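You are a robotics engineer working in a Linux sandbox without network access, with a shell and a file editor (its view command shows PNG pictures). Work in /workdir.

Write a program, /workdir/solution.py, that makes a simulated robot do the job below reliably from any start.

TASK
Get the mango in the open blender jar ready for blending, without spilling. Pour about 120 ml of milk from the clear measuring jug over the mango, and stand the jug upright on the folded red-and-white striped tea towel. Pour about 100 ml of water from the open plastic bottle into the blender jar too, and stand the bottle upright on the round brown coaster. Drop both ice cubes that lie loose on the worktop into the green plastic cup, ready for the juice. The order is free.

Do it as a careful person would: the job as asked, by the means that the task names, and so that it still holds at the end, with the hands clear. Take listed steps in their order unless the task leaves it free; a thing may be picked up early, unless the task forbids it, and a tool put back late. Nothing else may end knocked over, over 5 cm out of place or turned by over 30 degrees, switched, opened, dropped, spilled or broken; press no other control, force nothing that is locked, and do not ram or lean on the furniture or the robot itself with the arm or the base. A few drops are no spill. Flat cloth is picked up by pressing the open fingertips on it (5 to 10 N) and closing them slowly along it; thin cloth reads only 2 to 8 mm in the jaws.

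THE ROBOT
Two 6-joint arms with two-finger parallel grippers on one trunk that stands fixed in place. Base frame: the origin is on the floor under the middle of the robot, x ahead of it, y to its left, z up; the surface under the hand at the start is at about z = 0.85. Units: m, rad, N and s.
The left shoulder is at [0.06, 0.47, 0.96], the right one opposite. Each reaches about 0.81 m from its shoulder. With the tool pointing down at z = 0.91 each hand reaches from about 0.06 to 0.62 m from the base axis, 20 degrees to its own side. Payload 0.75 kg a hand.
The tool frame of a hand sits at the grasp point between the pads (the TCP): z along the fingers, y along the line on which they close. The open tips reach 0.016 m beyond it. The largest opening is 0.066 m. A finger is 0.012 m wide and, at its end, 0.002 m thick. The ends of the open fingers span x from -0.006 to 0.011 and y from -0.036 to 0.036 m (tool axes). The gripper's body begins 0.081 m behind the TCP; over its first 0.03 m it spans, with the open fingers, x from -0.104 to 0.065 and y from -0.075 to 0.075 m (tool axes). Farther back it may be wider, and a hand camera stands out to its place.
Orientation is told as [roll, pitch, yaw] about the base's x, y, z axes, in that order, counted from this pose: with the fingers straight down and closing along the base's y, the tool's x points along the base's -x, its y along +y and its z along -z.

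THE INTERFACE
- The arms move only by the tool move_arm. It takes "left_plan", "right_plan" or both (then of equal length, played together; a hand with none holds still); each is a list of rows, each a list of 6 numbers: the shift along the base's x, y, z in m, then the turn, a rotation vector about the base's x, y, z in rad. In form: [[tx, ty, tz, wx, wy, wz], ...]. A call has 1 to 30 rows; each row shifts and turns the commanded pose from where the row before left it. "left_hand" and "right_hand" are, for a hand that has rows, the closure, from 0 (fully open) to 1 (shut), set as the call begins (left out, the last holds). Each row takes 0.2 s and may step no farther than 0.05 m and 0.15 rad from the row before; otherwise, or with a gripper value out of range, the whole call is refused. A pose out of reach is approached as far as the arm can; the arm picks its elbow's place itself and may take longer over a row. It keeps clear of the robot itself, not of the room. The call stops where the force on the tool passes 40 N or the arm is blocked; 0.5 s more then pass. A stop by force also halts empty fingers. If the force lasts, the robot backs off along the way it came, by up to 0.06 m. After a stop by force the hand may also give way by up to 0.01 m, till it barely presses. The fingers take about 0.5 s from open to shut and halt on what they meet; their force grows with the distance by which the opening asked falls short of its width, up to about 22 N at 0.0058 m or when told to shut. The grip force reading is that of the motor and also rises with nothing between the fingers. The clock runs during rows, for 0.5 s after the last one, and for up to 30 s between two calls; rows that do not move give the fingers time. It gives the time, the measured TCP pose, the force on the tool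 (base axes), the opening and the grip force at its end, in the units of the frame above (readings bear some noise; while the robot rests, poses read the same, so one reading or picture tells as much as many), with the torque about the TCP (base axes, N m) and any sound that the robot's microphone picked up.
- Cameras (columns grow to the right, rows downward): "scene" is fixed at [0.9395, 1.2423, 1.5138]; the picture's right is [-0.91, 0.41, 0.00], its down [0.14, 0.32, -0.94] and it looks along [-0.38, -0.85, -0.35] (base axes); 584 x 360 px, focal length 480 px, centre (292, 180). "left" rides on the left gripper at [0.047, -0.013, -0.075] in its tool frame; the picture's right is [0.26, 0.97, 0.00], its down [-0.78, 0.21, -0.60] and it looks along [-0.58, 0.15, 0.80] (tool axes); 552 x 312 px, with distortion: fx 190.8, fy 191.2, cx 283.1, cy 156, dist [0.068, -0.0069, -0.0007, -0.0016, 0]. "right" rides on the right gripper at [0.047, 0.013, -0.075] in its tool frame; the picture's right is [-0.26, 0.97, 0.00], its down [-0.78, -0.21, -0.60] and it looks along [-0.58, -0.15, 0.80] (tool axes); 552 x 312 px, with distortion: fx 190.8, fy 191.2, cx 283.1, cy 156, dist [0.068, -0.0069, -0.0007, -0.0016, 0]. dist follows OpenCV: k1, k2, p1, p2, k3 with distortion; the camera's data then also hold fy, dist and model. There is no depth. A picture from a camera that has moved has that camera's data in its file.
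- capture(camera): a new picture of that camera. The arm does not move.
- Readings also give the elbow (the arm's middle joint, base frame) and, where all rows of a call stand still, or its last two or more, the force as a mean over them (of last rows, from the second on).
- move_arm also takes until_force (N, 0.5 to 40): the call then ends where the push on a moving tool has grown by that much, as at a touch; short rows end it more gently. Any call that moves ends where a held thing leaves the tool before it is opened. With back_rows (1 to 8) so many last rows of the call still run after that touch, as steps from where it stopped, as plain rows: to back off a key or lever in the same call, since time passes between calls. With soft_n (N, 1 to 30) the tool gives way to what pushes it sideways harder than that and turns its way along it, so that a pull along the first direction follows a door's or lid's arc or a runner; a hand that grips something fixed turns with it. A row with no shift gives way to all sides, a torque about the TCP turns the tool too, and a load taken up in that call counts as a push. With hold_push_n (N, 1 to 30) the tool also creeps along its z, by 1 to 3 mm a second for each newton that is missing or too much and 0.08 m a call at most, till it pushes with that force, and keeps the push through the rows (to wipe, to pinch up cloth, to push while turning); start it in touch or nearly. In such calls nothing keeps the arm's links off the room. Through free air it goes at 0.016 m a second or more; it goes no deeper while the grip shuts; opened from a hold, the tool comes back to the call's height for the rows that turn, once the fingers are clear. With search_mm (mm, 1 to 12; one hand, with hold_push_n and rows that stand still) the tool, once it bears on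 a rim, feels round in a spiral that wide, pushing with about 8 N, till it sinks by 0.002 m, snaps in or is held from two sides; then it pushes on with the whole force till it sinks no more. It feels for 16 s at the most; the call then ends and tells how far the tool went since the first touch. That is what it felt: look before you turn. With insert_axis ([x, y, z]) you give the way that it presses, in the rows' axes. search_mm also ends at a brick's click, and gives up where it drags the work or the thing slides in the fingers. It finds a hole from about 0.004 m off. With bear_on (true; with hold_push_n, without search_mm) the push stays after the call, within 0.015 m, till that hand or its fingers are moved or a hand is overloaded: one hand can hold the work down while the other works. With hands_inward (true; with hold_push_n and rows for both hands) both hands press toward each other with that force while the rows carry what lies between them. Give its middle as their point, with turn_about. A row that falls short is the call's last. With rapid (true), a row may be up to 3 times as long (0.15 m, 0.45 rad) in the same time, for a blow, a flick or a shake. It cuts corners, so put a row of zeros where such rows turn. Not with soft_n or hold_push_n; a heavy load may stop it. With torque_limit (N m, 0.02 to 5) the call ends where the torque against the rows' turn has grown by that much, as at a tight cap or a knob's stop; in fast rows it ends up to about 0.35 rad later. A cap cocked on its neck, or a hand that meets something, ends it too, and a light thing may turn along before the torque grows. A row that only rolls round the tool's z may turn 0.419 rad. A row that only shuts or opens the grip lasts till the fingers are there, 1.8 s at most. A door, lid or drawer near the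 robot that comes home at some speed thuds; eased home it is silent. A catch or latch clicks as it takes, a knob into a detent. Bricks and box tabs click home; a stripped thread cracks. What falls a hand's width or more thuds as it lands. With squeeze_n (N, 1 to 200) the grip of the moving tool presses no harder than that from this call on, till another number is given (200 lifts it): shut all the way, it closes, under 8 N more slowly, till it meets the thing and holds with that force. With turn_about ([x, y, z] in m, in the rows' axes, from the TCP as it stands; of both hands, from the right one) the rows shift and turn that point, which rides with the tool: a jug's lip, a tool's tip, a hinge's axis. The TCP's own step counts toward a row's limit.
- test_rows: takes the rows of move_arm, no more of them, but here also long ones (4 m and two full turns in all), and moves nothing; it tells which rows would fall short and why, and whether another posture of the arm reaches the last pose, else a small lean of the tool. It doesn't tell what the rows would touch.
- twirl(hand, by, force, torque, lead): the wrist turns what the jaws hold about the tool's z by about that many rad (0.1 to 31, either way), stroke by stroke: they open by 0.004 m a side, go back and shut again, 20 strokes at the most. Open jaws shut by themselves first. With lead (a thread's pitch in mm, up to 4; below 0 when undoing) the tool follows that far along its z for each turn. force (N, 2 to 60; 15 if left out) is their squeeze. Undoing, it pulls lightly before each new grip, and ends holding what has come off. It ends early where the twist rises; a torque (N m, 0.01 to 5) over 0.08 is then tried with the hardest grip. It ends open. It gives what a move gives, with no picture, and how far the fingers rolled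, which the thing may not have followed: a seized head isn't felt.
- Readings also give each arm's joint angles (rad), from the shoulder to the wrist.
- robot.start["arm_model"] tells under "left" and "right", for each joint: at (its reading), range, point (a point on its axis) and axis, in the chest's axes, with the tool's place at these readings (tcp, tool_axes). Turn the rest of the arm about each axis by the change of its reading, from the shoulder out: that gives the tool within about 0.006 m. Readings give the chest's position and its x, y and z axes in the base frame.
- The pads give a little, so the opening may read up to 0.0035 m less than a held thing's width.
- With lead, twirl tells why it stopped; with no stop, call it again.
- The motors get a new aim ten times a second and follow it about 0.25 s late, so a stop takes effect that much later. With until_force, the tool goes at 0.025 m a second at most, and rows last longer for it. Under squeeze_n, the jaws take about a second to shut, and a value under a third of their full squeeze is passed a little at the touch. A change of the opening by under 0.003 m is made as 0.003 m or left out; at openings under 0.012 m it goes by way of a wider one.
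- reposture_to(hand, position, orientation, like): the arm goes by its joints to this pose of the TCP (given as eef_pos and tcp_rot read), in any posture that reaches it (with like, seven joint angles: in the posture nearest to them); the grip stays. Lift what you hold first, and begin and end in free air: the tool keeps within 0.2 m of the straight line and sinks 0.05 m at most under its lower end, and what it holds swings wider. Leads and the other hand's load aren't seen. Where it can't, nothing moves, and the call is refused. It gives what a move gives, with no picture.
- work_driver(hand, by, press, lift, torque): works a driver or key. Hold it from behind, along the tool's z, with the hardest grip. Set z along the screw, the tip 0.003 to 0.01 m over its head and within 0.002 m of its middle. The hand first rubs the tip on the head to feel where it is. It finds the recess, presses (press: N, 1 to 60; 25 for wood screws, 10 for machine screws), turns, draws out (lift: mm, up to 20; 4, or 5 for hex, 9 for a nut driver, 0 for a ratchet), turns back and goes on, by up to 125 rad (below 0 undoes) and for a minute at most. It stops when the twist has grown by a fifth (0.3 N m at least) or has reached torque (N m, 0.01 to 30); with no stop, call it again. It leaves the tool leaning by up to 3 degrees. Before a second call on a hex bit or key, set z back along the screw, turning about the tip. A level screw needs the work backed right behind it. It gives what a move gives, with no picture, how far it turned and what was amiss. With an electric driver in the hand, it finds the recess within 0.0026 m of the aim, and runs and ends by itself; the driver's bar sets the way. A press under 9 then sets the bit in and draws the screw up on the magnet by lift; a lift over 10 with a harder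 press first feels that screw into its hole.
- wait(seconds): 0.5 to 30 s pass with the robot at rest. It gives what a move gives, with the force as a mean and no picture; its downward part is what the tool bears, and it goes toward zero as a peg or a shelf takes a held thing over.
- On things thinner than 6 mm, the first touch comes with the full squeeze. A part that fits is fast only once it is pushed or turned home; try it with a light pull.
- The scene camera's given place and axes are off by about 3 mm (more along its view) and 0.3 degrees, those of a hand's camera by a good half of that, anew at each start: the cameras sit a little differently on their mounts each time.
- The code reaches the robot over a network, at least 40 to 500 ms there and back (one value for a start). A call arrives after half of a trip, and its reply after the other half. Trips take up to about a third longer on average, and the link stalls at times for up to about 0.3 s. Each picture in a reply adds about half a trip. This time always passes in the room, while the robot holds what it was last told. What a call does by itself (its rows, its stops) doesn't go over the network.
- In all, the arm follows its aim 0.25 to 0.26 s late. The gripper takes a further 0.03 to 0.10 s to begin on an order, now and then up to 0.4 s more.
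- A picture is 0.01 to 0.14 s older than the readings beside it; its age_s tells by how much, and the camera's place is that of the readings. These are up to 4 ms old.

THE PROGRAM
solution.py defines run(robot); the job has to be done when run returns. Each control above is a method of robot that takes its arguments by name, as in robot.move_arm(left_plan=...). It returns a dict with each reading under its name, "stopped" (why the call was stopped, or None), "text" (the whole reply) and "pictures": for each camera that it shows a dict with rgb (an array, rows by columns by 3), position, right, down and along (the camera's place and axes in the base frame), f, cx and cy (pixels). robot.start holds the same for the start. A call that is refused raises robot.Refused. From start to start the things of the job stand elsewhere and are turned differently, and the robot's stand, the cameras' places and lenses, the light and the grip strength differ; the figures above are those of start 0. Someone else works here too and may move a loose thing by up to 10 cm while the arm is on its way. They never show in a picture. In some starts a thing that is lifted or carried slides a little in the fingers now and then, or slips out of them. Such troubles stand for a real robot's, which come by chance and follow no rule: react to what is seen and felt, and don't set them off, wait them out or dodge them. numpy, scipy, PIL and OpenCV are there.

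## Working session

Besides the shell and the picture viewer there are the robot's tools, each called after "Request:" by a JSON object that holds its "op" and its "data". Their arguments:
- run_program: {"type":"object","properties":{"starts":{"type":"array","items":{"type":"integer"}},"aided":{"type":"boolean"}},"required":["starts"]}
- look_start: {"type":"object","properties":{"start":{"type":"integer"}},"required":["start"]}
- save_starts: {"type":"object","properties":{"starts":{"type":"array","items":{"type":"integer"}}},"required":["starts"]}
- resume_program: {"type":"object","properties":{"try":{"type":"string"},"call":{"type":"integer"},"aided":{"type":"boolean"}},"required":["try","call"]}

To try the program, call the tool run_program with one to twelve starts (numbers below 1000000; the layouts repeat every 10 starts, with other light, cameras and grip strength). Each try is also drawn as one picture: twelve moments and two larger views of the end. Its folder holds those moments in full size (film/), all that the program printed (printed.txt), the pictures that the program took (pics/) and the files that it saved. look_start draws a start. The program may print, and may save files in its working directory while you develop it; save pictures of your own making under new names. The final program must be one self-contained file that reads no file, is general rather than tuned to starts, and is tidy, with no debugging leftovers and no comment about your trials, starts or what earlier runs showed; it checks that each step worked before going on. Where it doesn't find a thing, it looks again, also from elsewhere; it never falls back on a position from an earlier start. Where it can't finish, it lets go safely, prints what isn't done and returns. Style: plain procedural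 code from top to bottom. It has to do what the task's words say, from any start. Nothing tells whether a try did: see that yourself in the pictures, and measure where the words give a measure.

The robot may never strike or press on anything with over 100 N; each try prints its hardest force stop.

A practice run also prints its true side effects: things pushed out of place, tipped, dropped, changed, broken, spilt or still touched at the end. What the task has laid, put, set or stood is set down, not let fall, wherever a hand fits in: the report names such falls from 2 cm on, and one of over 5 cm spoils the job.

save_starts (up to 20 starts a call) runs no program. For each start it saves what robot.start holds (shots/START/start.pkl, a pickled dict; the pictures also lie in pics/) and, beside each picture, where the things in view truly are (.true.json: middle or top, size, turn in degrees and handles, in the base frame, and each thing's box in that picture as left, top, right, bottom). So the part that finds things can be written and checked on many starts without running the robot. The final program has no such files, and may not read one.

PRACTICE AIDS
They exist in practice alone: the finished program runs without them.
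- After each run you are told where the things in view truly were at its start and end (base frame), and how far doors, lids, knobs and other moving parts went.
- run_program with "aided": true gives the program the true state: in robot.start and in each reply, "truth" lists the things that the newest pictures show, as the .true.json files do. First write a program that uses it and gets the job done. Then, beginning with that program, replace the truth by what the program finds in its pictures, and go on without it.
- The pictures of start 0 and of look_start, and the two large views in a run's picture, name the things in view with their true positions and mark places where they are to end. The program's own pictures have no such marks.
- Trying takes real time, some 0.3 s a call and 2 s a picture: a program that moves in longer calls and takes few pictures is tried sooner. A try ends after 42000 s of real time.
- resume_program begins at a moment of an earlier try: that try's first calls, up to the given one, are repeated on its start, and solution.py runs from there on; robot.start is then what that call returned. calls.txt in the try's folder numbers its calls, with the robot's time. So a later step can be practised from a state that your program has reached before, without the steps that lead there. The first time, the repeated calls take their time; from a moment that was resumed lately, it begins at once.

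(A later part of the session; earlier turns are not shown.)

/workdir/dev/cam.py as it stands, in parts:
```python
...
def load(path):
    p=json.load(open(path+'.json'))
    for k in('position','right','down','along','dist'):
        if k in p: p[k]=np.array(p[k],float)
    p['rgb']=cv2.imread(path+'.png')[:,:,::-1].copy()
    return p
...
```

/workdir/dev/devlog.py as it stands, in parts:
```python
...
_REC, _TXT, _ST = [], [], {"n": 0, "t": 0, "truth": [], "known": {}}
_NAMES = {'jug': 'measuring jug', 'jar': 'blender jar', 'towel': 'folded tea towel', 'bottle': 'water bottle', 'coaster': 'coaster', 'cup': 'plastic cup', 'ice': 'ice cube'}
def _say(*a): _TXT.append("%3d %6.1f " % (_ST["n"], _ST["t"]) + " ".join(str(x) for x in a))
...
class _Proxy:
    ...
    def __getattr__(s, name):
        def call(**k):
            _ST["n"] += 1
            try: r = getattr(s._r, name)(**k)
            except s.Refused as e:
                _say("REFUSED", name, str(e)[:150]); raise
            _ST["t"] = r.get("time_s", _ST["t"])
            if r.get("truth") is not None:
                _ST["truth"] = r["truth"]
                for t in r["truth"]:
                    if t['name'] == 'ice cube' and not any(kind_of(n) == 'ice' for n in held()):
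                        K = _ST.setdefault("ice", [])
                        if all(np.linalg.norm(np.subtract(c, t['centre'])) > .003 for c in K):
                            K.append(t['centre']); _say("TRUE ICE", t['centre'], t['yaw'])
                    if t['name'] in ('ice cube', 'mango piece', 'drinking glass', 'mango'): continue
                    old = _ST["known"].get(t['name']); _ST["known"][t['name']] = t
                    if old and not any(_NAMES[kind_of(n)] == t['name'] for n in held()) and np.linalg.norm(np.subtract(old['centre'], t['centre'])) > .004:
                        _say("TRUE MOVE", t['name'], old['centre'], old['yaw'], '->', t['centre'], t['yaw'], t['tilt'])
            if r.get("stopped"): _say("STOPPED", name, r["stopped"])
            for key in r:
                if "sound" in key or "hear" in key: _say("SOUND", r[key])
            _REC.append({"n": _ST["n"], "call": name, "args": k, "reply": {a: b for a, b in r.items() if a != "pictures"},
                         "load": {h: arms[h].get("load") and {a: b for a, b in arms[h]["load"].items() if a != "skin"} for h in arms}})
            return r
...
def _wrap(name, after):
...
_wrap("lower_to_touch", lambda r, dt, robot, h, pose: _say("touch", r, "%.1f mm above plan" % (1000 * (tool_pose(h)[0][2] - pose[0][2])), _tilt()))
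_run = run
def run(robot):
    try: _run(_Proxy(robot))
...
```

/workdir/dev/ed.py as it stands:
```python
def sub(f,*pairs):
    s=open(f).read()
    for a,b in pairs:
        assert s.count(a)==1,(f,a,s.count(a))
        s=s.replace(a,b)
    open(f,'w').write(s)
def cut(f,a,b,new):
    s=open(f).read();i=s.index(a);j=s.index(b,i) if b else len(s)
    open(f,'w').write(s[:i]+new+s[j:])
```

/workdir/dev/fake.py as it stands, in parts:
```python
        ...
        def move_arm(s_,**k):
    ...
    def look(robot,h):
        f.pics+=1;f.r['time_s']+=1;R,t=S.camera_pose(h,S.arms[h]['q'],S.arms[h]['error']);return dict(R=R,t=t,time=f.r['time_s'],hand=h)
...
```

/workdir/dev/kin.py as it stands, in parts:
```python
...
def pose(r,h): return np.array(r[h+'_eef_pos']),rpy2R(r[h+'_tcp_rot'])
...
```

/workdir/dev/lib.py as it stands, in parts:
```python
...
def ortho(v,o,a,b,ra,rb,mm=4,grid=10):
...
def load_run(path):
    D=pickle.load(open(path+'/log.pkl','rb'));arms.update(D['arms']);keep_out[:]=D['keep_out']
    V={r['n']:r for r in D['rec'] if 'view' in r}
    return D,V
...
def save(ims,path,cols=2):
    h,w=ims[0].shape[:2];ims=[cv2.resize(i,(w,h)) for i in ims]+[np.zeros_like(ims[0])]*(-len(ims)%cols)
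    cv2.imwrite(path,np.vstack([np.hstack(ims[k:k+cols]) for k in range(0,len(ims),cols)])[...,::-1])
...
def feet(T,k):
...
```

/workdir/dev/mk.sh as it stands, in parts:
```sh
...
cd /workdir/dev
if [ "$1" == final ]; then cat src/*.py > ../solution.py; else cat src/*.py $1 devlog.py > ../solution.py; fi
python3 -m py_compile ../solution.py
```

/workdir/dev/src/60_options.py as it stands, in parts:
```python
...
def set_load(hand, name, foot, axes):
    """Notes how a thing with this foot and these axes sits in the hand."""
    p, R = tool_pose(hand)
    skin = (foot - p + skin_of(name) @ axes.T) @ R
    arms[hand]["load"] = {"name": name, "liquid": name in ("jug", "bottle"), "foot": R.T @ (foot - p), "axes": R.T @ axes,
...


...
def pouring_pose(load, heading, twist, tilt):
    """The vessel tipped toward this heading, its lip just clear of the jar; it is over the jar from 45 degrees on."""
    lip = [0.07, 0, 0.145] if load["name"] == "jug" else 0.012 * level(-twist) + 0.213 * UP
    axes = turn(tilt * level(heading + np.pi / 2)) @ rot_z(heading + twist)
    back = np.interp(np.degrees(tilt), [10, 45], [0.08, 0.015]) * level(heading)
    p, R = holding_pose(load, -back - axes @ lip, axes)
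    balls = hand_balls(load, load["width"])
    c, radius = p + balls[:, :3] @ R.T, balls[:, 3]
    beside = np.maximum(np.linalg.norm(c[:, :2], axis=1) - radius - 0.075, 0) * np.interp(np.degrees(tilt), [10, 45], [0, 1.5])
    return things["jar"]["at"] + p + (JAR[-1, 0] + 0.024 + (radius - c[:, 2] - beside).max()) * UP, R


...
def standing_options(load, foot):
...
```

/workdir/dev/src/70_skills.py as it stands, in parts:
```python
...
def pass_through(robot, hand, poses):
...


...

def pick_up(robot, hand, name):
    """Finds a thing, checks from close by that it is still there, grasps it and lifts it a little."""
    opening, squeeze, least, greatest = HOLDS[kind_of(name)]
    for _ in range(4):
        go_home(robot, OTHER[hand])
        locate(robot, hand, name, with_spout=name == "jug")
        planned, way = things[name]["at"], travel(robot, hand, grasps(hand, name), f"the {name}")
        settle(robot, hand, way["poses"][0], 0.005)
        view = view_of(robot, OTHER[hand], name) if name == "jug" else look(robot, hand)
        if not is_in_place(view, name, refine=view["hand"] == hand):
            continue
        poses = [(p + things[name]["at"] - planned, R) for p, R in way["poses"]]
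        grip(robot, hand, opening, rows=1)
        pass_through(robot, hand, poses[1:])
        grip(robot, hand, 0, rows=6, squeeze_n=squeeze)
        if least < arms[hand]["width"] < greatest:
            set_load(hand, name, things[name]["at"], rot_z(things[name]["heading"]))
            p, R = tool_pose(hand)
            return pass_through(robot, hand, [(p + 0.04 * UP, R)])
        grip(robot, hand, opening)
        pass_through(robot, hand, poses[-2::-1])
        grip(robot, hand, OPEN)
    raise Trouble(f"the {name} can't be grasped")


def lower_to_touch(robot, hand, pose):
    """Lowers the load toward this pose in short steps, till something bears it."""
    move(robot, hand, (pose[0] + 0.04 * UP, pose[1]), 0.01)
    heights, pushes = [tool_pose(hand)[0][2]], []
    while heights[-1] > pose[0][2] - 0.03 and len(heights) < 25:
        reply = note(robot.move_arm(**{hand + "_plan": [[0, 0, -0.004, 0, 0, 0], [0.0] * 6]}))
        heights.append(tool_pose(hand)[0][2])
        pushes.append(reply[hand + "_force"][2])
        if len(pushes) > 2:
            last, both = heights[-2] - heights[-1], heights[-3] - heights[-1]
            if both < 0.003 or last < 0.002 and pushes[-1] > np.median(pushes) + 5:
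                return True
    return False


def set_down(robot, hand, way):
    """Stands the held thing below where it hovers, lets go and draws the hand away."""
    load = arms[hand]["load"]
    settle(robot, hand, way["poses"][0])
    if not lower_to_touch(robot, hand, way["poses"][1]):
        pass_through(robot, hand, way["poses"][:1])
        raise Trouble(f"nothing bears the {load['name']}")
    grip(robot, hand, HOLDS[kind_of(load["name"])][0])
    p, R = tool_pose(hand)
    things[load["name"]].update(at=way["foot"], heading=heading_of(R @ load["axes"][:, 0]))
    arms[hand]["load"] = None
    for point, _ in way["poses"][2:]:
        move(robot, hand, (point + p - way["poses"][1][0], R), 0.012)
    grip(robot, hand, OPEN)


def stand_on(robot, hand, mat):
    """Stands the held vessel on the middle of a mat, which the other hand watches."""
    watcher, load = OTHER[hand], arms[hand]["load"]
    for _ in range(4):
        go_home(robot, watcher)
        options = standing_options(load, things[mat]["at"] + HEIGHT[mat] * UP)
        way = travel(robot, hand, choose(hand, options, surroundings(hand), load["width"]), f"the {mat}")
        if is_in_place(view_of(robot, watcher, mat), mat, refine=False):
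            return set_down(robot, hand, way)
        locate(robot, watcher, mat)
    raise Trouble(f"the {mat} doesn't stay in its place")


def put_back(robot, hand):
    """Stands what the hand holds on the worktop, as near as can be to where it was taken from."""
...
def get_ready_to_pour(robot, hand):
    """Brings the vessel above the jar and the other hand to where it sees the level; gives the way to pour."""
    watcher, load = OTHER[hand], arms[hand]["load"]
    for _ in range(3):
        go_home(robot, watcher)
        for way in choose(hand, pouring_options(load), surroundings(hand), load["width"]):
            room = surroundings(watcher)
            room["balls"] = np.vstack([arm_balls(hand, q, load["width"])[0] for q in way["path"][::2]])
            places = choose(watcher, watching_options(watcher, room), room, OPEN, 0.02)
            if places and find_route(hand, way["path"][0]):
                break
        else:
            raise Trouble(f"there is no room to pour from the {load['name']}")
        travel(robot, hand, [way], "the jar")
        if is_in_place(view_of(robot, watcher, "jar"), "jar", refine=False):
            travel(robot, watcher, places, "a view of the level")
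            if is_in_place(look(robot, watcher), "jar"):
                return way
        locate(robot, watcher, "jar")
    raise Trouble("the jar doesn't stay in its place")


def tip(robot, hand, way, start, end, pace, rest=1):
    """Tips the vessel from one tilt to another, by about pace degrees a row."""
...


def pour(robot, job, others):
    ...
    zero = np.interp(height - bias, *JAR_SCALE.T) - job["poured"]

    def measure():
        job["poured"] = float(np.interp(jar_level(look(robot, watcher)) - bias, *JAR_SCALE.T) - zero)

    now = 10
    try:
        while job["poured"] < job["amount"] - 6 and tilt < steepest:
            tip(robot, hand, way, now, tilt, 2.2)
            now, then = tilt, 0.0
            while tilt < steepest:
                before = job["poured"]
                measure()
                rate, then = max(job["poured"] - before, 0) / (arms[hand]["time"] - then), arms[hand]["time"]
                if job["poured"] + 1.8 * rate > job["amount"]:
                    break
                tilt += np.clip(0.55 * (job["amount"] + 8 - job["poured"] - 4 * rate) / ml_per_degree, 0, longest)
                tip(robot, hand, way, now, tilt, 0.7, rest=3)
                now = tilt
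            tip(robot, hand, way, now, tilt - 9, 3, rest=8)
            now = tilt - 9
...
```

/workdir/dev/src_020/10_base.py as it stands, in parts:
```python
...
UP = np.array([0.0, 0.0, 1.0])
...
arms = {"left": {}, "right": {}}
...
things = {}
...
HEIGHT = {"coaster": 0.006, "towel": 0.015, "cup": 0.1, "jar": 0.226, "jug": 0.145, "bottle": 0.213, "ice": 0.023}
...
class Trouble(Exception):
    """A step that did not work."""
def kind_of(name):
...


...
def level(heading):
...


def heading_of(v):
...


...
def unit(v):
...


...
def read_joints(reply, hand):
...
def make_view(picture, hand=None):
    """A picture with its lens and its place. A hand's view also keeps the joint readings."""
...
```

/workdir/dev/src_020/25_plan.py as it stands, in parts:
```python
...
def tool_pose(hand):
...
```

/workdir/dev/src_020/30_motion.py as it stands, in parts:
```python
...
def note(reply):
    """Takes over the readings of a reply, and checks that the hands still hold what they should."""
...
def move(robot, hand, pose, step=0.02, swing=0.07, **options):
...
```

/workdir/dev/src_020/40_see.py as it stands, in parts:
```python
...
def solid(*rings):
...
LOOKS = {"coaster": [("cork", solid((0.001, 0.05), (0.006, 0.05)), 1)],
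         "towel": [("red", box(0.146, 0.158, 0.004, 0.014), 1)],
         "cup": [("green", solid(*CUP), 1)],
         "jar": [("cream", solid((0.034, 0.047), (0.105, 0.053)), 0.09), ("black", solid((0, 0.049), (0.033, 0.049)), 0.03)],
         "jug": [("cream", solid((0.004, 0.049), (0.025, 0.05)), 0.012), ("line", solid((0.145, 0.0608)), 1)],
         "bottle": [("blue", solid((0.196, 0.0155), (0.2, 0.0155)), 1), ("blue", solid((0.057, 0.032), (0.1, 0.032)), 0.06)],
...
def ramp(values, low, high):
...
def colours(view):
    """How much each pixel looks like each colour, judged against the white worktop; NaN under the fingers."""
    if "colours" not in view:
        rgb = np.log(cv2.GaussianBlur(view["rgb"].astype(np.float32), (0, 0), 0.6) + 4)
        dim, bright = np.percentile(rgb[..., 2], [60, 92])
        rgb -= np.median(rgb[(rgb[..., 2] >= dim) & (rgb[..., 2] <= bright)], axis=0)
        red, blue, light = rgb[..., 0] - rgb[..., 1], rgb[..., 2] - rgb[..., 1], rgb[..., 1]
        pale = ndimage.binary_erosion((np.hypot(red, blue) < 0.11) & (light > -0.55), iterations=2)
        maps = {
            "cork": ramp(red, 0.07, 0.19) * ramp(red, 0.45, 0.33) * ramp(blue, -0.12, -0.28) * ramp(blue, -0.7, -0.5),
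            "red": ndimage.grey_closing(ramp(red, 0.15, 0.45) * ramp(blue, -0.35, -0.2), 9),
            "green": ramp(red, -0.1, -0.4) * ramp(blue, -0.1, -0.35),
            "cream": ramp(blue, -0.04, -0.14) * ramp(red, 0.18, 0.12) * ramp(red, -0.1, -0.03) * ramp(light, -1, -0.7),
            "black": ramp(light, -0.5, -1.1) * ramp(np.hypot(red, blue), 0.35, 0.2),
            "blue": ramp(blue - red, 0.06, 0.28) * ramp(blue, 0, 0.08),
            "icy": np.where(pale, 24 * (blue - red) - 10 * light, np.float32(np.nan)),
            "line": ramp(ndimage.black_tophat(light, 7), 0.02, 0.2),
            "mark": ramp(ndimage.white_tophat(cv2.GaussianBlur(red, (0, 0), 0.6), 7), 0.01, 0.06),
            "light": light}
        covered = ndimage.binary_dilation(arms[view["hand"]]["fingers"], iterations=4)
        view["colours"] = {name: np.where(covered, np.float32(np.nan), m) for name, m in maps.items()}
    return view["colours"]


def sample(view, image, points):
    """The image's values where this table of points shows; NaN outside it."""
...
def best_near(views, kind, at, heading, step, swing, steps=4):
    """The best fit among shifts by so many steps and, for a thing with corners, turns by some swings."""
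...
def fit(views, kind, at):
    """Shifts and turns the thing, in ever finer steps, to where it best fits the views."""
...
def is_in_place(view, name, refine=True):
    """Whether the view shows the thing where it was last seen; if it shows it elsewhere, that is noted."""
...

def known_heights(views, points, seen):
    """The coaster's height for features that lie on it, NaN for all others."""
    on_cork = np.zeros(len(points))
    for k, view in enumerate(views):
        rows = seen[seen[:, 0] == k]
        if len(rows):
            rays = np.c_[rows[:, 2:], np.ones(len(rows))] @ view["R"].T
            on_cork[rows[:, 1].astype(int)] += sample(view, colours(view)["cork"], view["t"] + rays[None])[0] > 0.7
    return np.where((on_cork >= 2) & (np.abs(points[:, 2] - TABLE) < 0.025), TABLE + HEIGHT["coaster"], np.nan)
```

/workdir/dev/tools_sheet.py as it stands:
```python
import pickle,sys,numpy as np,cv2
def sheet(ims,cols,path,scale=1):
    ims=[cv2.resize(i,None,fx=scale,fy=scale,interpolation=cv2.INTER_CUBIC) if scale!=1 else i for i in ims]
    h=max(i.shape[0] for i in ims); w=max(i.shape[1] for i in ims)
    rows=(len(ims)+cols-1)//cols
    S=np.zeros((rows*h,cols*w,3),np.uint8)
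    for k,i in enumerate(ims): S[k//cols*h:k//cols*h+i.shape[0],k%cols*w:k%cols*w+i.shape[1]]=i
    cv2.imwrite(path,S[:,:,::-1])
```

View /tmp/o1.png

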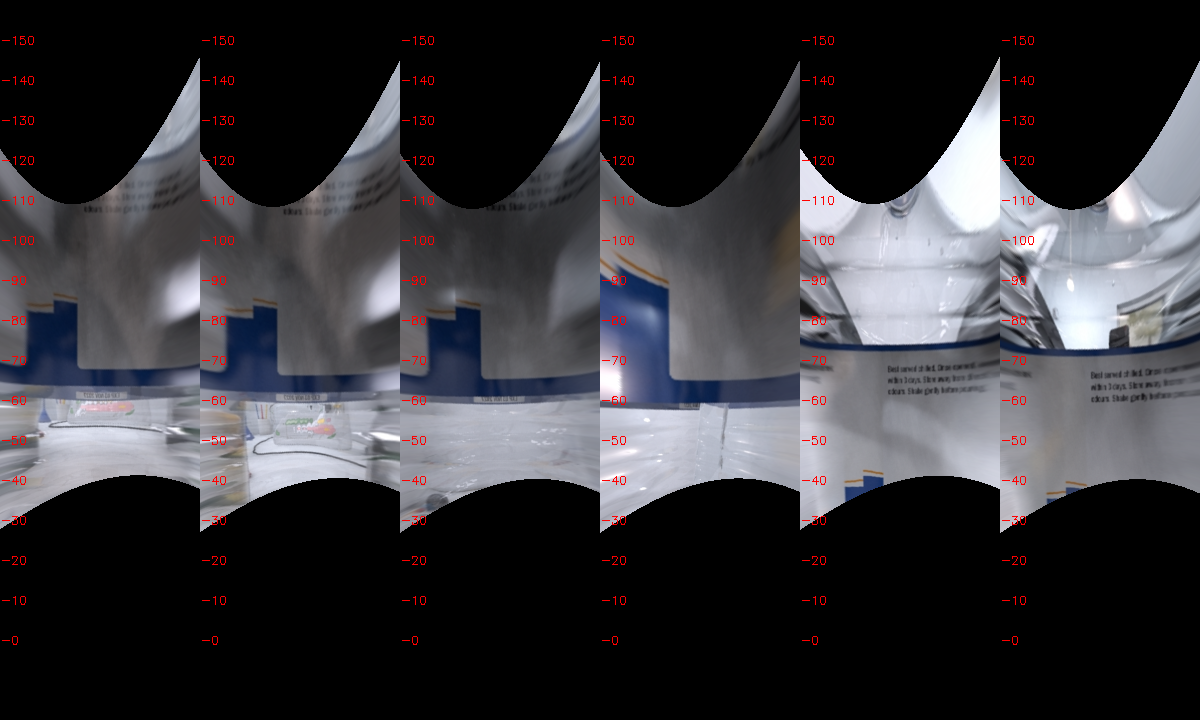

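View /tmp/o2.png

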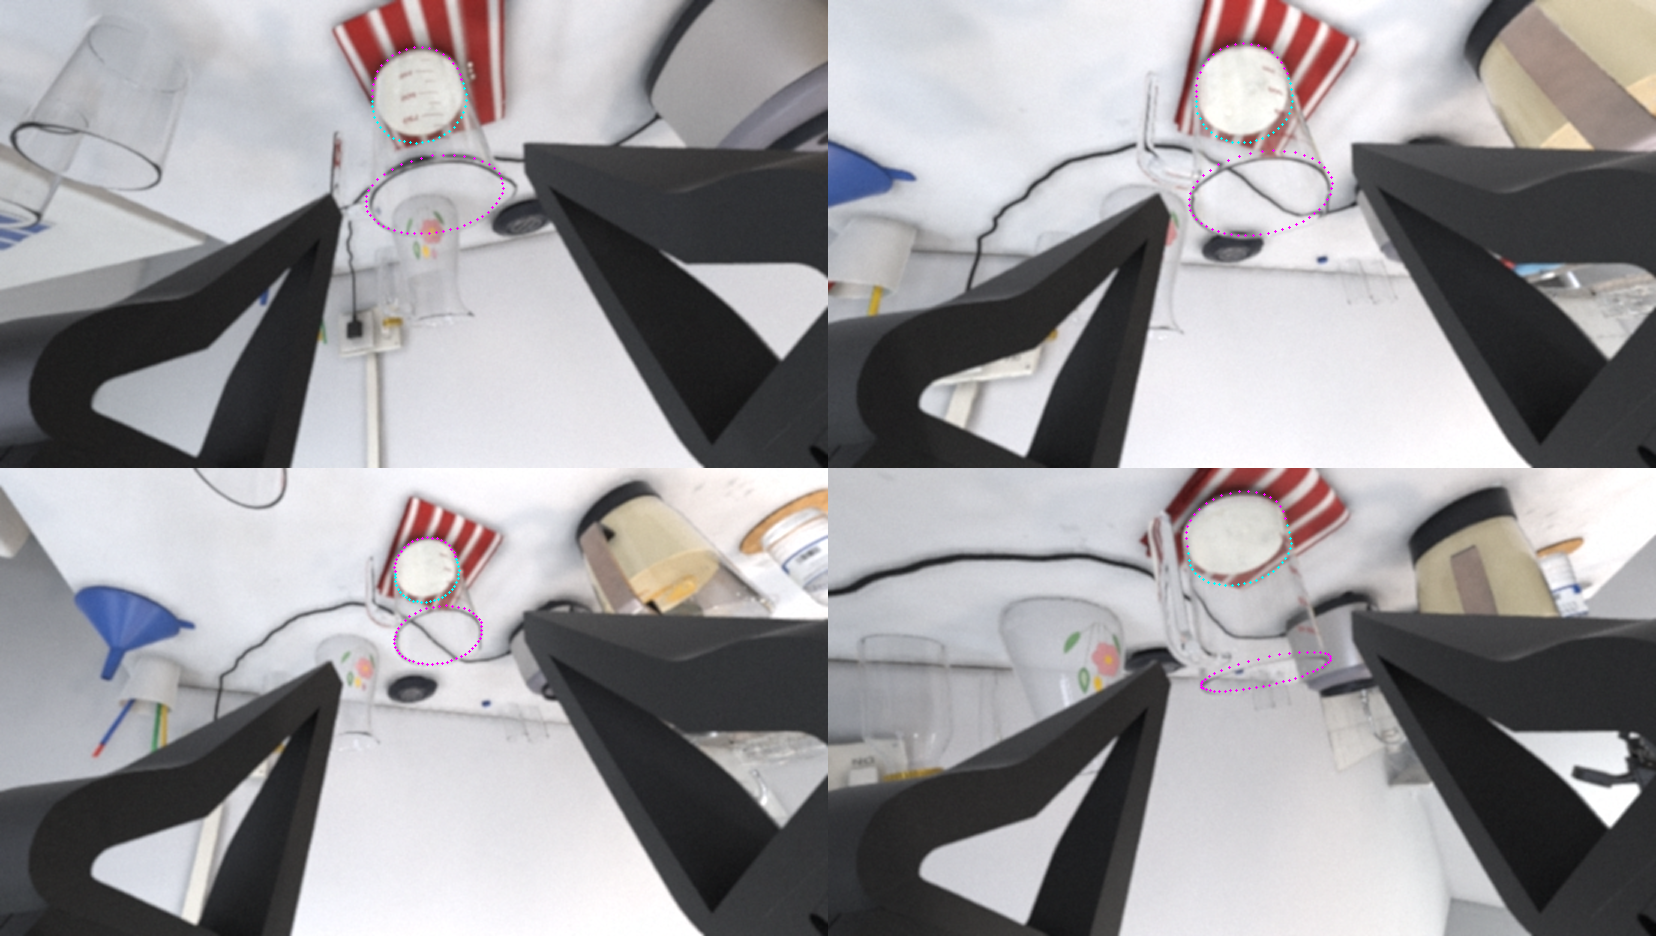

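```bash
cd /workdir; export OMP_NUM_THREADS=1 OPENBLAS_NUM_THREADS=1; cat > /tmp/h2.py <<'E'
exec(open('/workdir/dev/lib.py').read())
import re
for run in sorted(glob.glob('/workdir/runs/02[01]*')):
    D,V=load_run(run);txt=open(run+'/log.txt').read();out=[]
    ns=[int(m[1]) for m in re.finditer(r'(\d+) +[\d.]+ recognise jug 1',txt)]
    for n in (ns[0],[k for k in ns if V[k]['things']['jug']['at'][2]>.86][0]):
        v=V[n]['view'];v.pop('colours',None);at=V[n]['things']['jug']['at'];f=fit([v],'jug',at)
        keep=LOOKS['jug'];s=[]
        for part in keep:
            LOOKS['jug']=[part];s.append(best_near([v],'jug',f['at'],0,.0035,0,0)['score'])
        LOOKS['jug']=keep
        rgb=np.log(cv2.GaussianBlur(v['rgb'].astype(np.float32),(0,0),.6)+4);dim,br=np.percentile(rgb[...,2],[60,92]);rgb-=np.median(rgb[(rgb[...,2]>=dim)&(rgb[...,2]<=br)],axis=0)
        a=heading_of(v['t']-at)+np.linspace(-1,1,15);P=np.array([f['at']+.043*level(x)+.007*UP for x in a])[None]
        c=np.nanmedian(sample(v,rgb,P)[0],0)
        out.append('%.2f (cream %.2f line %.2f) r %.2f b %.2f l %.2f'%(f['score'],*s,c[0]-c[1],c[2]-c[1],c[1]))
    print(run[-11:],' | '.join(out))
E
python3 /tmp/h2.py
```

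```text
020_start20 0.80 (cream 0.87 line 0.73) r 0.06 b -0.18 l -0.03 | 0.63 (cream 0.78 line 0.49) r 0.06 b -0.17 l -0.07
020_start21 0.76 (cream 0.87 line 0.66) r 0.07 b -0.21 l 0.01 | 0.48 (cream 0.85 line 0.12) r 0.06 b -0.17 l -0.07
020_start22 0.78 (cream 0.95 line 0.62) r 0.07 b -0.21 l -0.01 | 0.50 (cream 0.92 line 0.08) r 0.07 b -0.17 l -0.11
020_start23 0.85 (cream 0.87 line 0.83) r 0.07 b -0.20 l -0.00 | 0.51 (cream 0.77 line 0.26) r 0.06 b -0.16 l -0.08
020_start24 0.72 (cream 0.92 line 0.51) r 0.07 b -0.20 l -0.02 | 0.63 (cream 0.89 line 0.37) r 0.05 b -0.15 l -0.11
020_start25 0.87 (cream 0.92 line 0.82) r 0.07 b -0.19 l -0.02 | 0.54 (cream 0.80 line 0.27) r 0.06 b -0.16 l -0.07
020_start26 0.57 (cream 0.67 line 0.47) r 0.06 b -0.18 l -0.14 | 0.56 (cream 0.88 line 0.24) r 0.06 b -0.16 l -0.09
020_start27 0.77 (cream 0.86 line 0.67) r 0.07 b -0.21 l -0.03 | 0.56 (cream 0.88 line 0.24) r 0.06 b -0.15 l -0.09
020_start28 0.64 (cream 0.57 line 0.70) r 0.08 b -0.19 l -0.00 | 0.60 (cream 0.82 line 0.39) r 0.06 b -0.16 l -0.14
020_start29 0.71 (cream 0.82 line 0.60) r 0.06 b -0.20 l -0.04 | 0.52 (cream 0.90 line 0.14) r 0.06 b -0.16 l -0.09
021_start30 0.83 (cream 0.98 line 0.67) r 0.06 b -0.20 l -0.01 | 0.48 (cream 0.81 line 0.15) r 0.05 b -0.16 l -0.05
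021_start31 0.58 (cream 0.77 line 0.40) r 0.09 b -0.20 l -0.01 | 0.43 (cream 0.82 line 0.04) r 0.06 b -0.16 l -0.05
021_start32 0.76 (cream 0.92 line 0.60) r 0.07 b -0.21 l -0.03 | 0.50 (cream 0.91 line 0.08) r 0.08 b -0.18 l -0.09
021_start33 0.87 (cream 0.95 line 0.80) r 0.06 b -0.20 l -0.03 | 0.54 (cream 0.81 line 0.27) r 0.05 b -0.14 l -0.08
021_start34 0.72 (cream 0.92 line 0.52) r 0.07 b -0.20 l -0.00 | 0.57 (cream 0.85 line 0.29) r 0.06 b -0.20 l -0.14
021_start35 0.73 (cream 0.71 line 0.76) r 0.07 b -0.22 l 0.02 | 0.14 (cream 0.00 line 0.27) r 0.04 b -0.05 l -0.05
021_start36 0.60 (cream 0.70 line 0.50) r 0.04 b -0.13 l -0.20 | 0.54 (cream 0.83 line 0.26) r 0.06 b -0.16 l -0.08
021_start37 0.81 (cream 0.90 line 0.72) r 0.08 b -0.20 l -0.02 | 0.62 (cream 0.84 line 0.39) r 0.06 b -0.17 l -0.07
021_start38 0.76 (cream 0.76 line 0.75) r 0.06 b -0.19 l -0.03 | 0.69 (cream 0.85 line 0.52) r 0.06 b -0.17 l -0.12
021_start39 0.83 (cream 0.99 line 0.66) r 0.07 b -0.21 l 0.02 | 0.54 (cream 0.89 line 0.20) r 0.07 b -0.16 l -0.07
```

```bash
cd /workdir; export OMP_NUM_THREADS=1 OPENBLAS_NUM_THREADS=1; cat > /tmp/h3.py <<'E'
exec(open('/workdir/dev/lib.py').read())
import re
ims=[]
for run in sorted(glob.glob('/workdir/runs/020*')):
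    D,V=load_run(run)
    best=None
    for n,r in V.items():
        if r['load']['right']: continue
        for at,a in feet(r['reply'].get('truth'),'jug'):
            if 'jug' not in r['things']: continue
            at=r['things']['jug']['at'];v=r['view']
            if r['things']['jug']['at'][2]>.86: continue
            a=r['things']['jug']['heading']
            d=v['t']-(at-.09*level(a)+.09*UP);s=abs(unit(d)@level(a+np.pi/2))/np.linalg.norm(d)
            if best is None or s>best[0]: best=(s,v,at,a,n)
    s,v,at,a,n=best
    ims.append((s,ortho(v,at,-level(a),UP,(35,125),(0,160),4,10)))
ims.sort(key=lambda x:-x[0]);print([round(i[0],2) for i in ims])
save([i[1] for i in ims[:4]],'/tmp/o1.png',4)
E
python3 /tmp/h3.py
```

```text
[np.float64(5.02), np.float64(4.47), np.float64(4.43), np.float64(3.81), np.float64(3.62), np.float64(3.6), np.float64(2.49), np.float64(2.39), np.float64(1.85), np.float64(0.91)]
```

```bash
cd /workdir/dev; export OMP_NUM_THREADS=1 OPENBLAS_NUM_THREADS=1; rm -rf src_021; cp -r src src_021; cat > /tmp/e1.py <<'E'
import sys; sys.path.insert(0,'/workdir/dev')
from ed import sub,cut
sub('src/40_see.py',
 ('[("cream", solid((0.004, 0.049), (0.025, 0.05)), 0.012)','[("milk", solid((0.004, 0.049), (0.025, 0.05)), 0.012)'),
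 ('''            "light": light}
''','''            "light": light}
        maps["milk"] = maps["cream"] - 0.6 * maps["red"]  # A thin layer is nearly white, but it still hides the towel.
'''),
 ('''def known_heights(''','''def label_drop(view, foot, axes):
    """By how much the held bottle sits lower than at this foot, from the blue bands at its label's edges."""
    heights, drops = np.arange(-0.02, 0.14, 0.0005), np.arange(-0.008, 0.06, 0.0005)
    around = np.array([level(heading_of((view["t"] - foot) @ axes) + a) for a in np.linspace(-0.6, 0.6, 25)])
    wall = sample(view, np.log(view["rgb"].astype(np.float32) + 4), foot + (0.032 * around + heights[:, None, None] * UP) @ axes.T)
    blue = ramp(wall[..., 2] - wall[..., 0], 0.25, 0.6)
    above, below = np.roll(blue, -5, 0), np.roll(blue, 5, 0)
    score = 0
    for height, sign in ((0.063, np.minimum(blue, above) - below), (0.1115, blue - above - below)):
        near = ndimage.maximum_filter1d(np.nan_to_num(sign), 5, axis=0)
        score += np.interp(height - drops, heights, ndimage.gaussian_filter1d(np.percentile(near, 30, axis=1), 2))
    return drops[score.argmax()] if score.max() > 0.3 else None


def known_heights('''))
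sub('src/60_options.py',
 ('''    lip = [0.07, 0, 0.145] if load["name"] == "jug" else''','''    # The jug's lip hangs low, as the jug sags in the fingers and may slide down till its handle's hook stops it.
    lip = [0.07, 0, 0.125] if load["name"] == "jug" else'''))
sub('src/70_skills.py',
 ('''def pick_up(robot, hand, name):''','''def allow_for_slide(robot, hand):
    """Looks how far a held bottle has slid down in the fingers, notes its new seat and gives that distance."""
    load, (p, R) = arms[hand]["load"], tool_pose(hand)
    if load["name"] != "bottle":
        return 0.0
    foot, axes = p + R @ load["foot"], R @ load["axes"]
    drop = label_drop(look(robot, hand), foot, axes)
    if drop is None:
        raise Trouble("the bottle's label isn't seen in the fingers")
    if drop < 0.005:
        return 0.0
    set_load(hand, "bottle", foot - drop * axes[:, 2], axes)
    return drop


def check_hold(robot, hand):
    """Stands a bottle down for a new grip if it has slid so far that one more slide would lose it."""
    if allow_for_slide(robot, hand) > 0.018:
        put_back(robot, hand)
        raise Trouble("the bottle slid in the fingers")


def pick_up(robot, hand, name):'''),
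 ('''            return pass_through(robot, hand, [(p + 0.04 * UP, R)])
''','''            pass_through(robot, hand, [(p + 0.04 * UP, R)])
            return check_hold(robot, hand)
'''),
 ('''        options = standing_options(load, things[mat]["at"] + HEIGHT[mat] * UP)
''','''        allow_for_slide(robot, hand)
        options = standing_options(load, things[mat]["at"] + HEIGHT[mat] * UP)
'''),
 ('''            if is_in_place(look(robot, watcher), "jar"):
                return way''','''            if is_in_place(look(robot, watcher), "jar"):
                check_hold(robot, hand)
                return way'''),
 ('''            tip(robot, hand, way, now, tilt, 2.2)
            now, then = tilt, 0.0
''','''            tip(robot, hand, way, now, tilt, 2.2)
            now, then = tilt, 0.0
            if allow_for_slide(robot, hand):
                move(robot, hand, pouring_pose(arms[hand]["load"], way["heading"], way["twist"], np.radians(tilt)), 0.008)
'''))
cut('src/70_skills.py','def lower_to_touch','def set_down','''def lower_to_touch(robot, hand, pose):
    """Lowers the load toward this pose in short steps, till something bears it.

    The arm also stands still while it takes up its joints' friction, so a halt counts only with a push beyond
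    that of sinking freely.
    """
    move(robot, hand, (pose[0] + 0.04 * UP, pose[1]), 0.01)
    heights, sinking = [tool_pose(hand)[0][2]], []
    while heights[-1] > pose[0][2] - 0.03 and len(heights) < 40:
        push = note(robot.move_arm(**{hand + "_plan": [[0, 0, -0.004, 0, 0, 0], [0.0] * 6]}))[hand + "_force"][2]
        heights.append(tool_pose(hand)[0][2])
        if len(heights) > 3 and heights[-4] - heights[-1] > 0.0105:
            sinking.append(push)
        elif heights[-2] - heights[-1] < 0.002 and push > (np.median(sinking) + 4 if sinking else 14):
            return True
    return False


''')
# a load keeps its identity when its seat is corrected
sub('src/70_skills.py',('''    set_load(hand, "bottle", foot - drop * axes[:, 2], axes)
    return drop''','''    load["foot"] -= drop * load["axes"][:, 2]
    load["skin"][:, :3] -= drop * load["axes"][:, 2]
    return drop'''),
('''    foot, axes = p + R @ load["foot"], R @ load["axes"]
    drop = label_drop(look(robot, hand), foot, axes)
''','''    drop = label_drop(look(robot, hand), p + R @ load["foot"], R @ load["axes"])
'''))
sub('devlog.py',('_run = run\n','''def _trueslide():
    for h in arms:
        L = arms[h]["load"]
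        for t in _ST["truth"]:
            if L and t["name"] == _NAMES[kind_of(L["name"])]:
                p, R = tool_pose(h); A = R @ L["axes"]
                return ((t["centre"] - (p + R @ L["foot"] + 0.106 * A[:, 2])) @ A * 1000).round()
_wrap("label_drop", lambda r, dt, v, f, a: (_REC[-1].update(held=(f, a)), _say("label drop", r and round(r * 1000, 1), "true", _trueslide())))
_run = run
'''),('{a: b for a, b in arms[h]["load"].items() if a != "skin"}','{a: _cp.deepcopy(b) for a, b in arms[h]["load"].items() if a != "skin"}'))
E
python3 /tmp/e1.py; ./mk.sh; cat > /tmp/h4.py <<'E'
exec(open('/workdir/dev/lib.py').read())
D,V=load_run('/workdir/runs/021_start32')
L=[r['load']['left'] for r in D['rec'] if r['load']['left']][0]
for run in ('024','027','028','029','030','022','023'):
    P=pickle.load(open(glob.glob('/workdir/runs/%s*/probe.pkl'%run)[0],'rb'));h='left'
    arms[h]['q']=read_joints(P['start'],h);p,R=tool_pose(h);A=R@L['axes'];foot=p+R@L['foot']
    v=make_view(P['cap'][h]['pictures'][h],h)
    print(run,[label_drop(v,foot+d*A[:,2],A) for d in (0,.005,-.005,.015,.05,-.036)])
E
python3 /tmp/h4.py; python3 /tmp/h2.py | cut -c1-42,68-110; sed -n 1,80p fake.py
```

```text
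024 [np.float64(-0.0014999999999999944), np.float64(0.00350000000000001), np.float64(-0.006499999999999999), np.float64(0.013500000000000019), np.float64(0.04850000000000005), None]
027 [np.float64(-0.0004999999999999935), np.float64(0.004500000000000011), np.float64(-0.005499999999999998), np.float64(0.01450000000000002), np.float64(0.04950000000000005), None]
028 [np.float64(6.938893903907228e-18), np.float64(0.005000000000000011), np.float64(-0.0049999999999999975), np.float64(0.01500000000000002), np.float64(0.05000000000000005), None]
029 [np.float64(0.0010000000000000078), np.float64(0.006000000000000012), np.float64(-0.003999999999999997), np.float64(0.01600000000000002), np.float64(0.05100000000000005), None]
030 [np.float64(0.002500000000000009), np.float64(0.007500000000000014), np.float64(-0.0024999999999999953), np.float64(0.017500000000000022), np.float64(0.052500000000000054), None]
022 [np.float64(0.03850000000000004), np.float64(0.043500000000000046), np.float64(0.03350000000000004), np.float64(0.053500000000000054), None, np.float64(0.002500000000000009)]
023 [np.float64(0.03950000000000004), np.float64(0.044500000000000046), np.float64(0.03450000000000004), np.float64(0.054500000000000055), None, np.float64(0.00350000000000001)]
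020_start20 0.80 (cream 0.87 line 0.73) r 82 (cream 1.15 line 0.48) r 0.06 b -0.17 l 
020_start21 0.76 (cream 0.87 line 0.66) r 2 (cream 1.06 line 0.18) r 0.06 b -0.14 l -
020_start22 0.78 (cream 0.95 line 0.62) r 65 (cream 1.22 line 0.08) r 0.07 b -0.17 l 
020_start23 0.85 (cream 0.87 line 0.83) r 70 (cream 1.15 line 0.25) r 0.07 b -0.16 l 
020_start24 0.72 (cream 0.92 line 0.51) r 74 (cream 1.11 line 0.37) r 0.05 b -0.14 l 
020_start25 0.87 (cream 0.92 line 0.82) r 71 (cream 1.13 line 0.29) r 0.07 b -0.15 l 
020_start26 0.57 (cream 0.67 line 0.47) r 75 (cream 1.29 line 0.22) r 0.06 b -0.16 l 
020_start27 0.77 (cream 0.86 line 0.67) r 70 (cream 1.15 line 0.26) r 0.07 b -0.14 l 
020_start28 0.64 (cream 0.57 line 0.70) r 75 (cream 1.11 line 0.39) r 0.08 b -0.15 l 
020_start29 0.71 (cream 0.82 line 0.60) r 62 (cream 1.13 line 0.10) r 0.06 b -0.16 l 
021_start30 0.83 (cream 0.98 line 0.67) r 63 (cream 1.10 line 0.15) r 0.05 b -0.15 l 
021_start31 0.58 (cream 0.77 line 0.40) r 62 (cream 1.19 line 0.06) r 0.06 b -0.15 l 
021_start32 0.76 (cream 0.92 line 0.60) r 70 (cream 1.31 line 0.08) r 0.09 b -0.17 l 
021_start33 0.87 (cream 0.95 line 0.80) r 70 (cream 1.14 line 0.26) r 0.05 b -0.15 l 
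021_start34 0.72 (cream 0.92 line 0.52) r 80 (cream 1.35 line 0.25) r 0.08 b -0.19 l 
021_start35 0.73 (cream 0.71 line 0.76) r 9 (cream 0.35 line 0.24) r 0.02 b -0.04 l -
021_start36 0.60 (cream 0.70 line 0.50) r 78 (cream 1.30 line 0.26) r 0.06 b -0.16 l 
021_start37 0.81 (cream 0.90 line 0.72) r 77 (cream 1.17 line 0.37) r 0.06 b -0.17 l 
021_start38 0.76 (cream 0.76 line 0.75) r 85 (cream 1.20 line 0.50) r 0.06 b -0.17 l 
021_start39 0.83 (cream 0.99 line 0.66) r 2 (cream 1.15 line 0.09) r 0.05 b -0.16 l -
"""Offline planning check: fake robot + fake perception. usage: fake.py first last  (>=10: random layouts)"""
import sys,pickle,time,numpy as np,glob,types,io,contextlib
def layout(s,S):
    T=pickle.load(open('/workdir/dev/layouts.pkl','rb'))[1][s%10];exec(open('/workdir/dev/devcal_extra.py').read().split('def show')[0],S.__dict__)
    th=S.from_truth(T)
    for k,t in enumerate(S.ice_truth(T)): th[f'ice cube {k+1}']=t
    if s>=10:
        r=np.random.default_rng(s);jar=th['jar']['at']
        box=dict(jug=(-.2,-.12,-.3,-.2),cup=(-.22,-.12,-.09,.0),bottle=(-.2,-.02,.12,.3),coaster=(-.15,-.05,.26,.42),towel=(.05,.16,-.29,-.22));box['ice cube 1']=box['ice cube 2']=(-.24,-.05,-.07,.2)
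        rad=dict(jug=.06,cup=.036,bottle=.032,coaster=.05,towel=.1,jar=.062,ice=.016)
        while True:
            for k,b in box.items(): th[k]=dict(at=jar+[r.uniform(b[0],b[1]),r.uniform(b[2],b[3]),0],heading=r.uniform(-3.14,3.14))
            P=[(t['at'],rad[k.split()[0]],k) for k,t in th.items()]+[(th['jug']['at']-.085*S.level(th['jug']['heading']),.02,'jug'),(jar+[0,-.09,0],.02,'jar')]
            if all(np.linalg.norm(a[0]-b[0])>a[1]+b[1]+.02 for a in P for b in P if a[2]!=b[2]): break
    return th
def trial(s,verbose=False):
    S=types.ModuleType('s')
    for f in sorted(glob.glob('/workdir/dev/src/*.py')): exec(compile(open(f).read(),f,'exec'),S.__dict__)
    th=layout(s,S)
    class Fake:
        class Refused(Exception):pass
        def __init__(s_):
            s_.start=pickle.load(open(f'/workdir/shots/{s%10}/start.pkl','rb'));s_.r=dict(s_.start);s_.q={h:S.read_joints(s_.r,h) for h in S.arms};s_.rows=s_.hops=s_.pics=0;s_.cmd={}
        def move_arm(s_,**k):
            for h in S.arms:
                p,R=S.forward(h,s_.q[h])[:2]
                if h+'_hand' in k:
                    p_=min((n for n in S.things if n.split()[0] in S.HOLDS),key=lambda n:np.linalg.norm(S.things[n]['at']+(.08 if 'ice' not in n else 0)*S.UP-(.0965*S.level(S.things[n]['heading']) if n=='jug' else 0)-p))
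                    s_.r[h+'_grip_width']=max(.066*(1-k[h+'_hand']),dict(jug=.009,bottle=.054).get(p_,.022))
                pl=k.get(h+'_plan',[]);assert len(pl)<=30
                for row in pl:
                    assert np.linalg.norm(row[:3])<=.05 and np.linalg.norm(row[3:])<=.15,row
                    L=S.arms[h]['load']
                    if L and len(pl)==2 and row[2]==-.004 and (p+R@L['foot'])[2]<.862: continue
                    p=p+row[:3];R=S.turn(row[3:])@R;s_.q[h]=S.inverse(h,p,R,s_.q[h]);s_.rows+=1
                s_.r[h+'_joint angles']=np.insert(s_.q[h],2,0)
            s_.r['stopped']=None;s_.r['time_s']+=1;return dict(s_.r)
        def reposture_to(s_,hand,position,orientation,like):
            s_.q[hand]=np.delete(like,2);s_.r[hand+'_joint angles']=like;s_.hops+=1;return dict(s_.r)
        def wait(s_,seconds): return dict(s_.r)
    f=Fake();peak={}
    def look(robot,h):
        f.pics+=1;f.r['time_s']+=1;R,t=S.camera_pose(h,S.arms[h]['q'],S.arms[h]['error']);return dict(R=R,t=t,time=f.r['time_s'],hand=h)
    def content(v):
        h=S.OTHER[v['hand']];L=S.arms[h]['load'];t=np.degrees(np.arccos((S.tool_pose(h)[1]@L['axes'])[2,2]));peak[h]=max(peak.get(h,0),(t-85)*22 if h=='left' else (t-67)*12);return np.interp(sum(peak.values()),*S.JAR_SCALE.T[::-1])
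    def survey(robot):
        S.things.update({k:dict(t) for k,t in th.items()});S.keep_out[:]=th['jar']['at']+S.CROWDED
    S.look,S.jar_level,S.survey=look,content,survey;S.is_in_place=S.recognise=lambda *a,**k:True;S.finds_new_cube=lambda *a:False
    tv=S.travel
    def travel(robot,h,options,purpose):
        n=f.hops;o=tv(robot,h,options,purpose)
        if verbose: sys.stderr.write('  %s -> %s hops %d cost %.2f gap %.3f q %s\n'%(h,purpose,f.hops-n,o.get('cost',0),o.get('gap',0),o['path'][0].round(1)))
        return o
    S.travel=travel
    fo=S.follow
    def follow(robot,h,poses,*a,**k):
        if verbose and S.joint_path(h,poses,S.true_joints(h)) is None:
            import traceback;q=S.true_joints(h);P=[q]
            for p in poses:
                n=S.inverse(h,*p,P[-1])
                if n is None:break
                P.append(n)
            sys.stderr.write('FOLLOW FAILS %s %d/%d\n%s\n'%([x.name for x in traceback.extract_stack()][-5:],len(P)-1,len(poses),np.array(P).round(2)[[0,len(P)//2,-2,-1]]))
        return fo(robot,h,poses,*a,**k)
    S.follow=follow
    t0=time.time();o=io.StringIO()
    with contextlib.redirect_stdout(o):
        try: S.run(f)
        except Exception as e:
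            import traceback;print('CRASH',repr(e),[(x.name,x.lineno) for x in traceback.extract_tb(e.__traceback__)][1:])
    msgs=list(dict.fromkeys(l for l in o.getvalue().splitlines() if not l.startswith(('{','Poured','Done'))))
    j=th['jug'];return f"{s} jug {(j['at']-th['jar']['at'])[:2].round(2)} handle {np.degrees(S.wrap(j['heading']+np.pi)):.0f} hops {f.hops} pics {f.pics} t {time.time()-t0:.0f} {msgs or ''}",bool(msgs)
if __name__=='__main__':
    a=int(sys.argv[1])
    if len(sys.argv)==2: print(trial(a,True)[0])
    else:
        from multiprocessing import Pool
        with Pool(2) as P: R=P.map(trial,range(a,int(sys.argv[2])),1)
        for l,bad in R:
            if bad or len(R)<=10:print(l)
```

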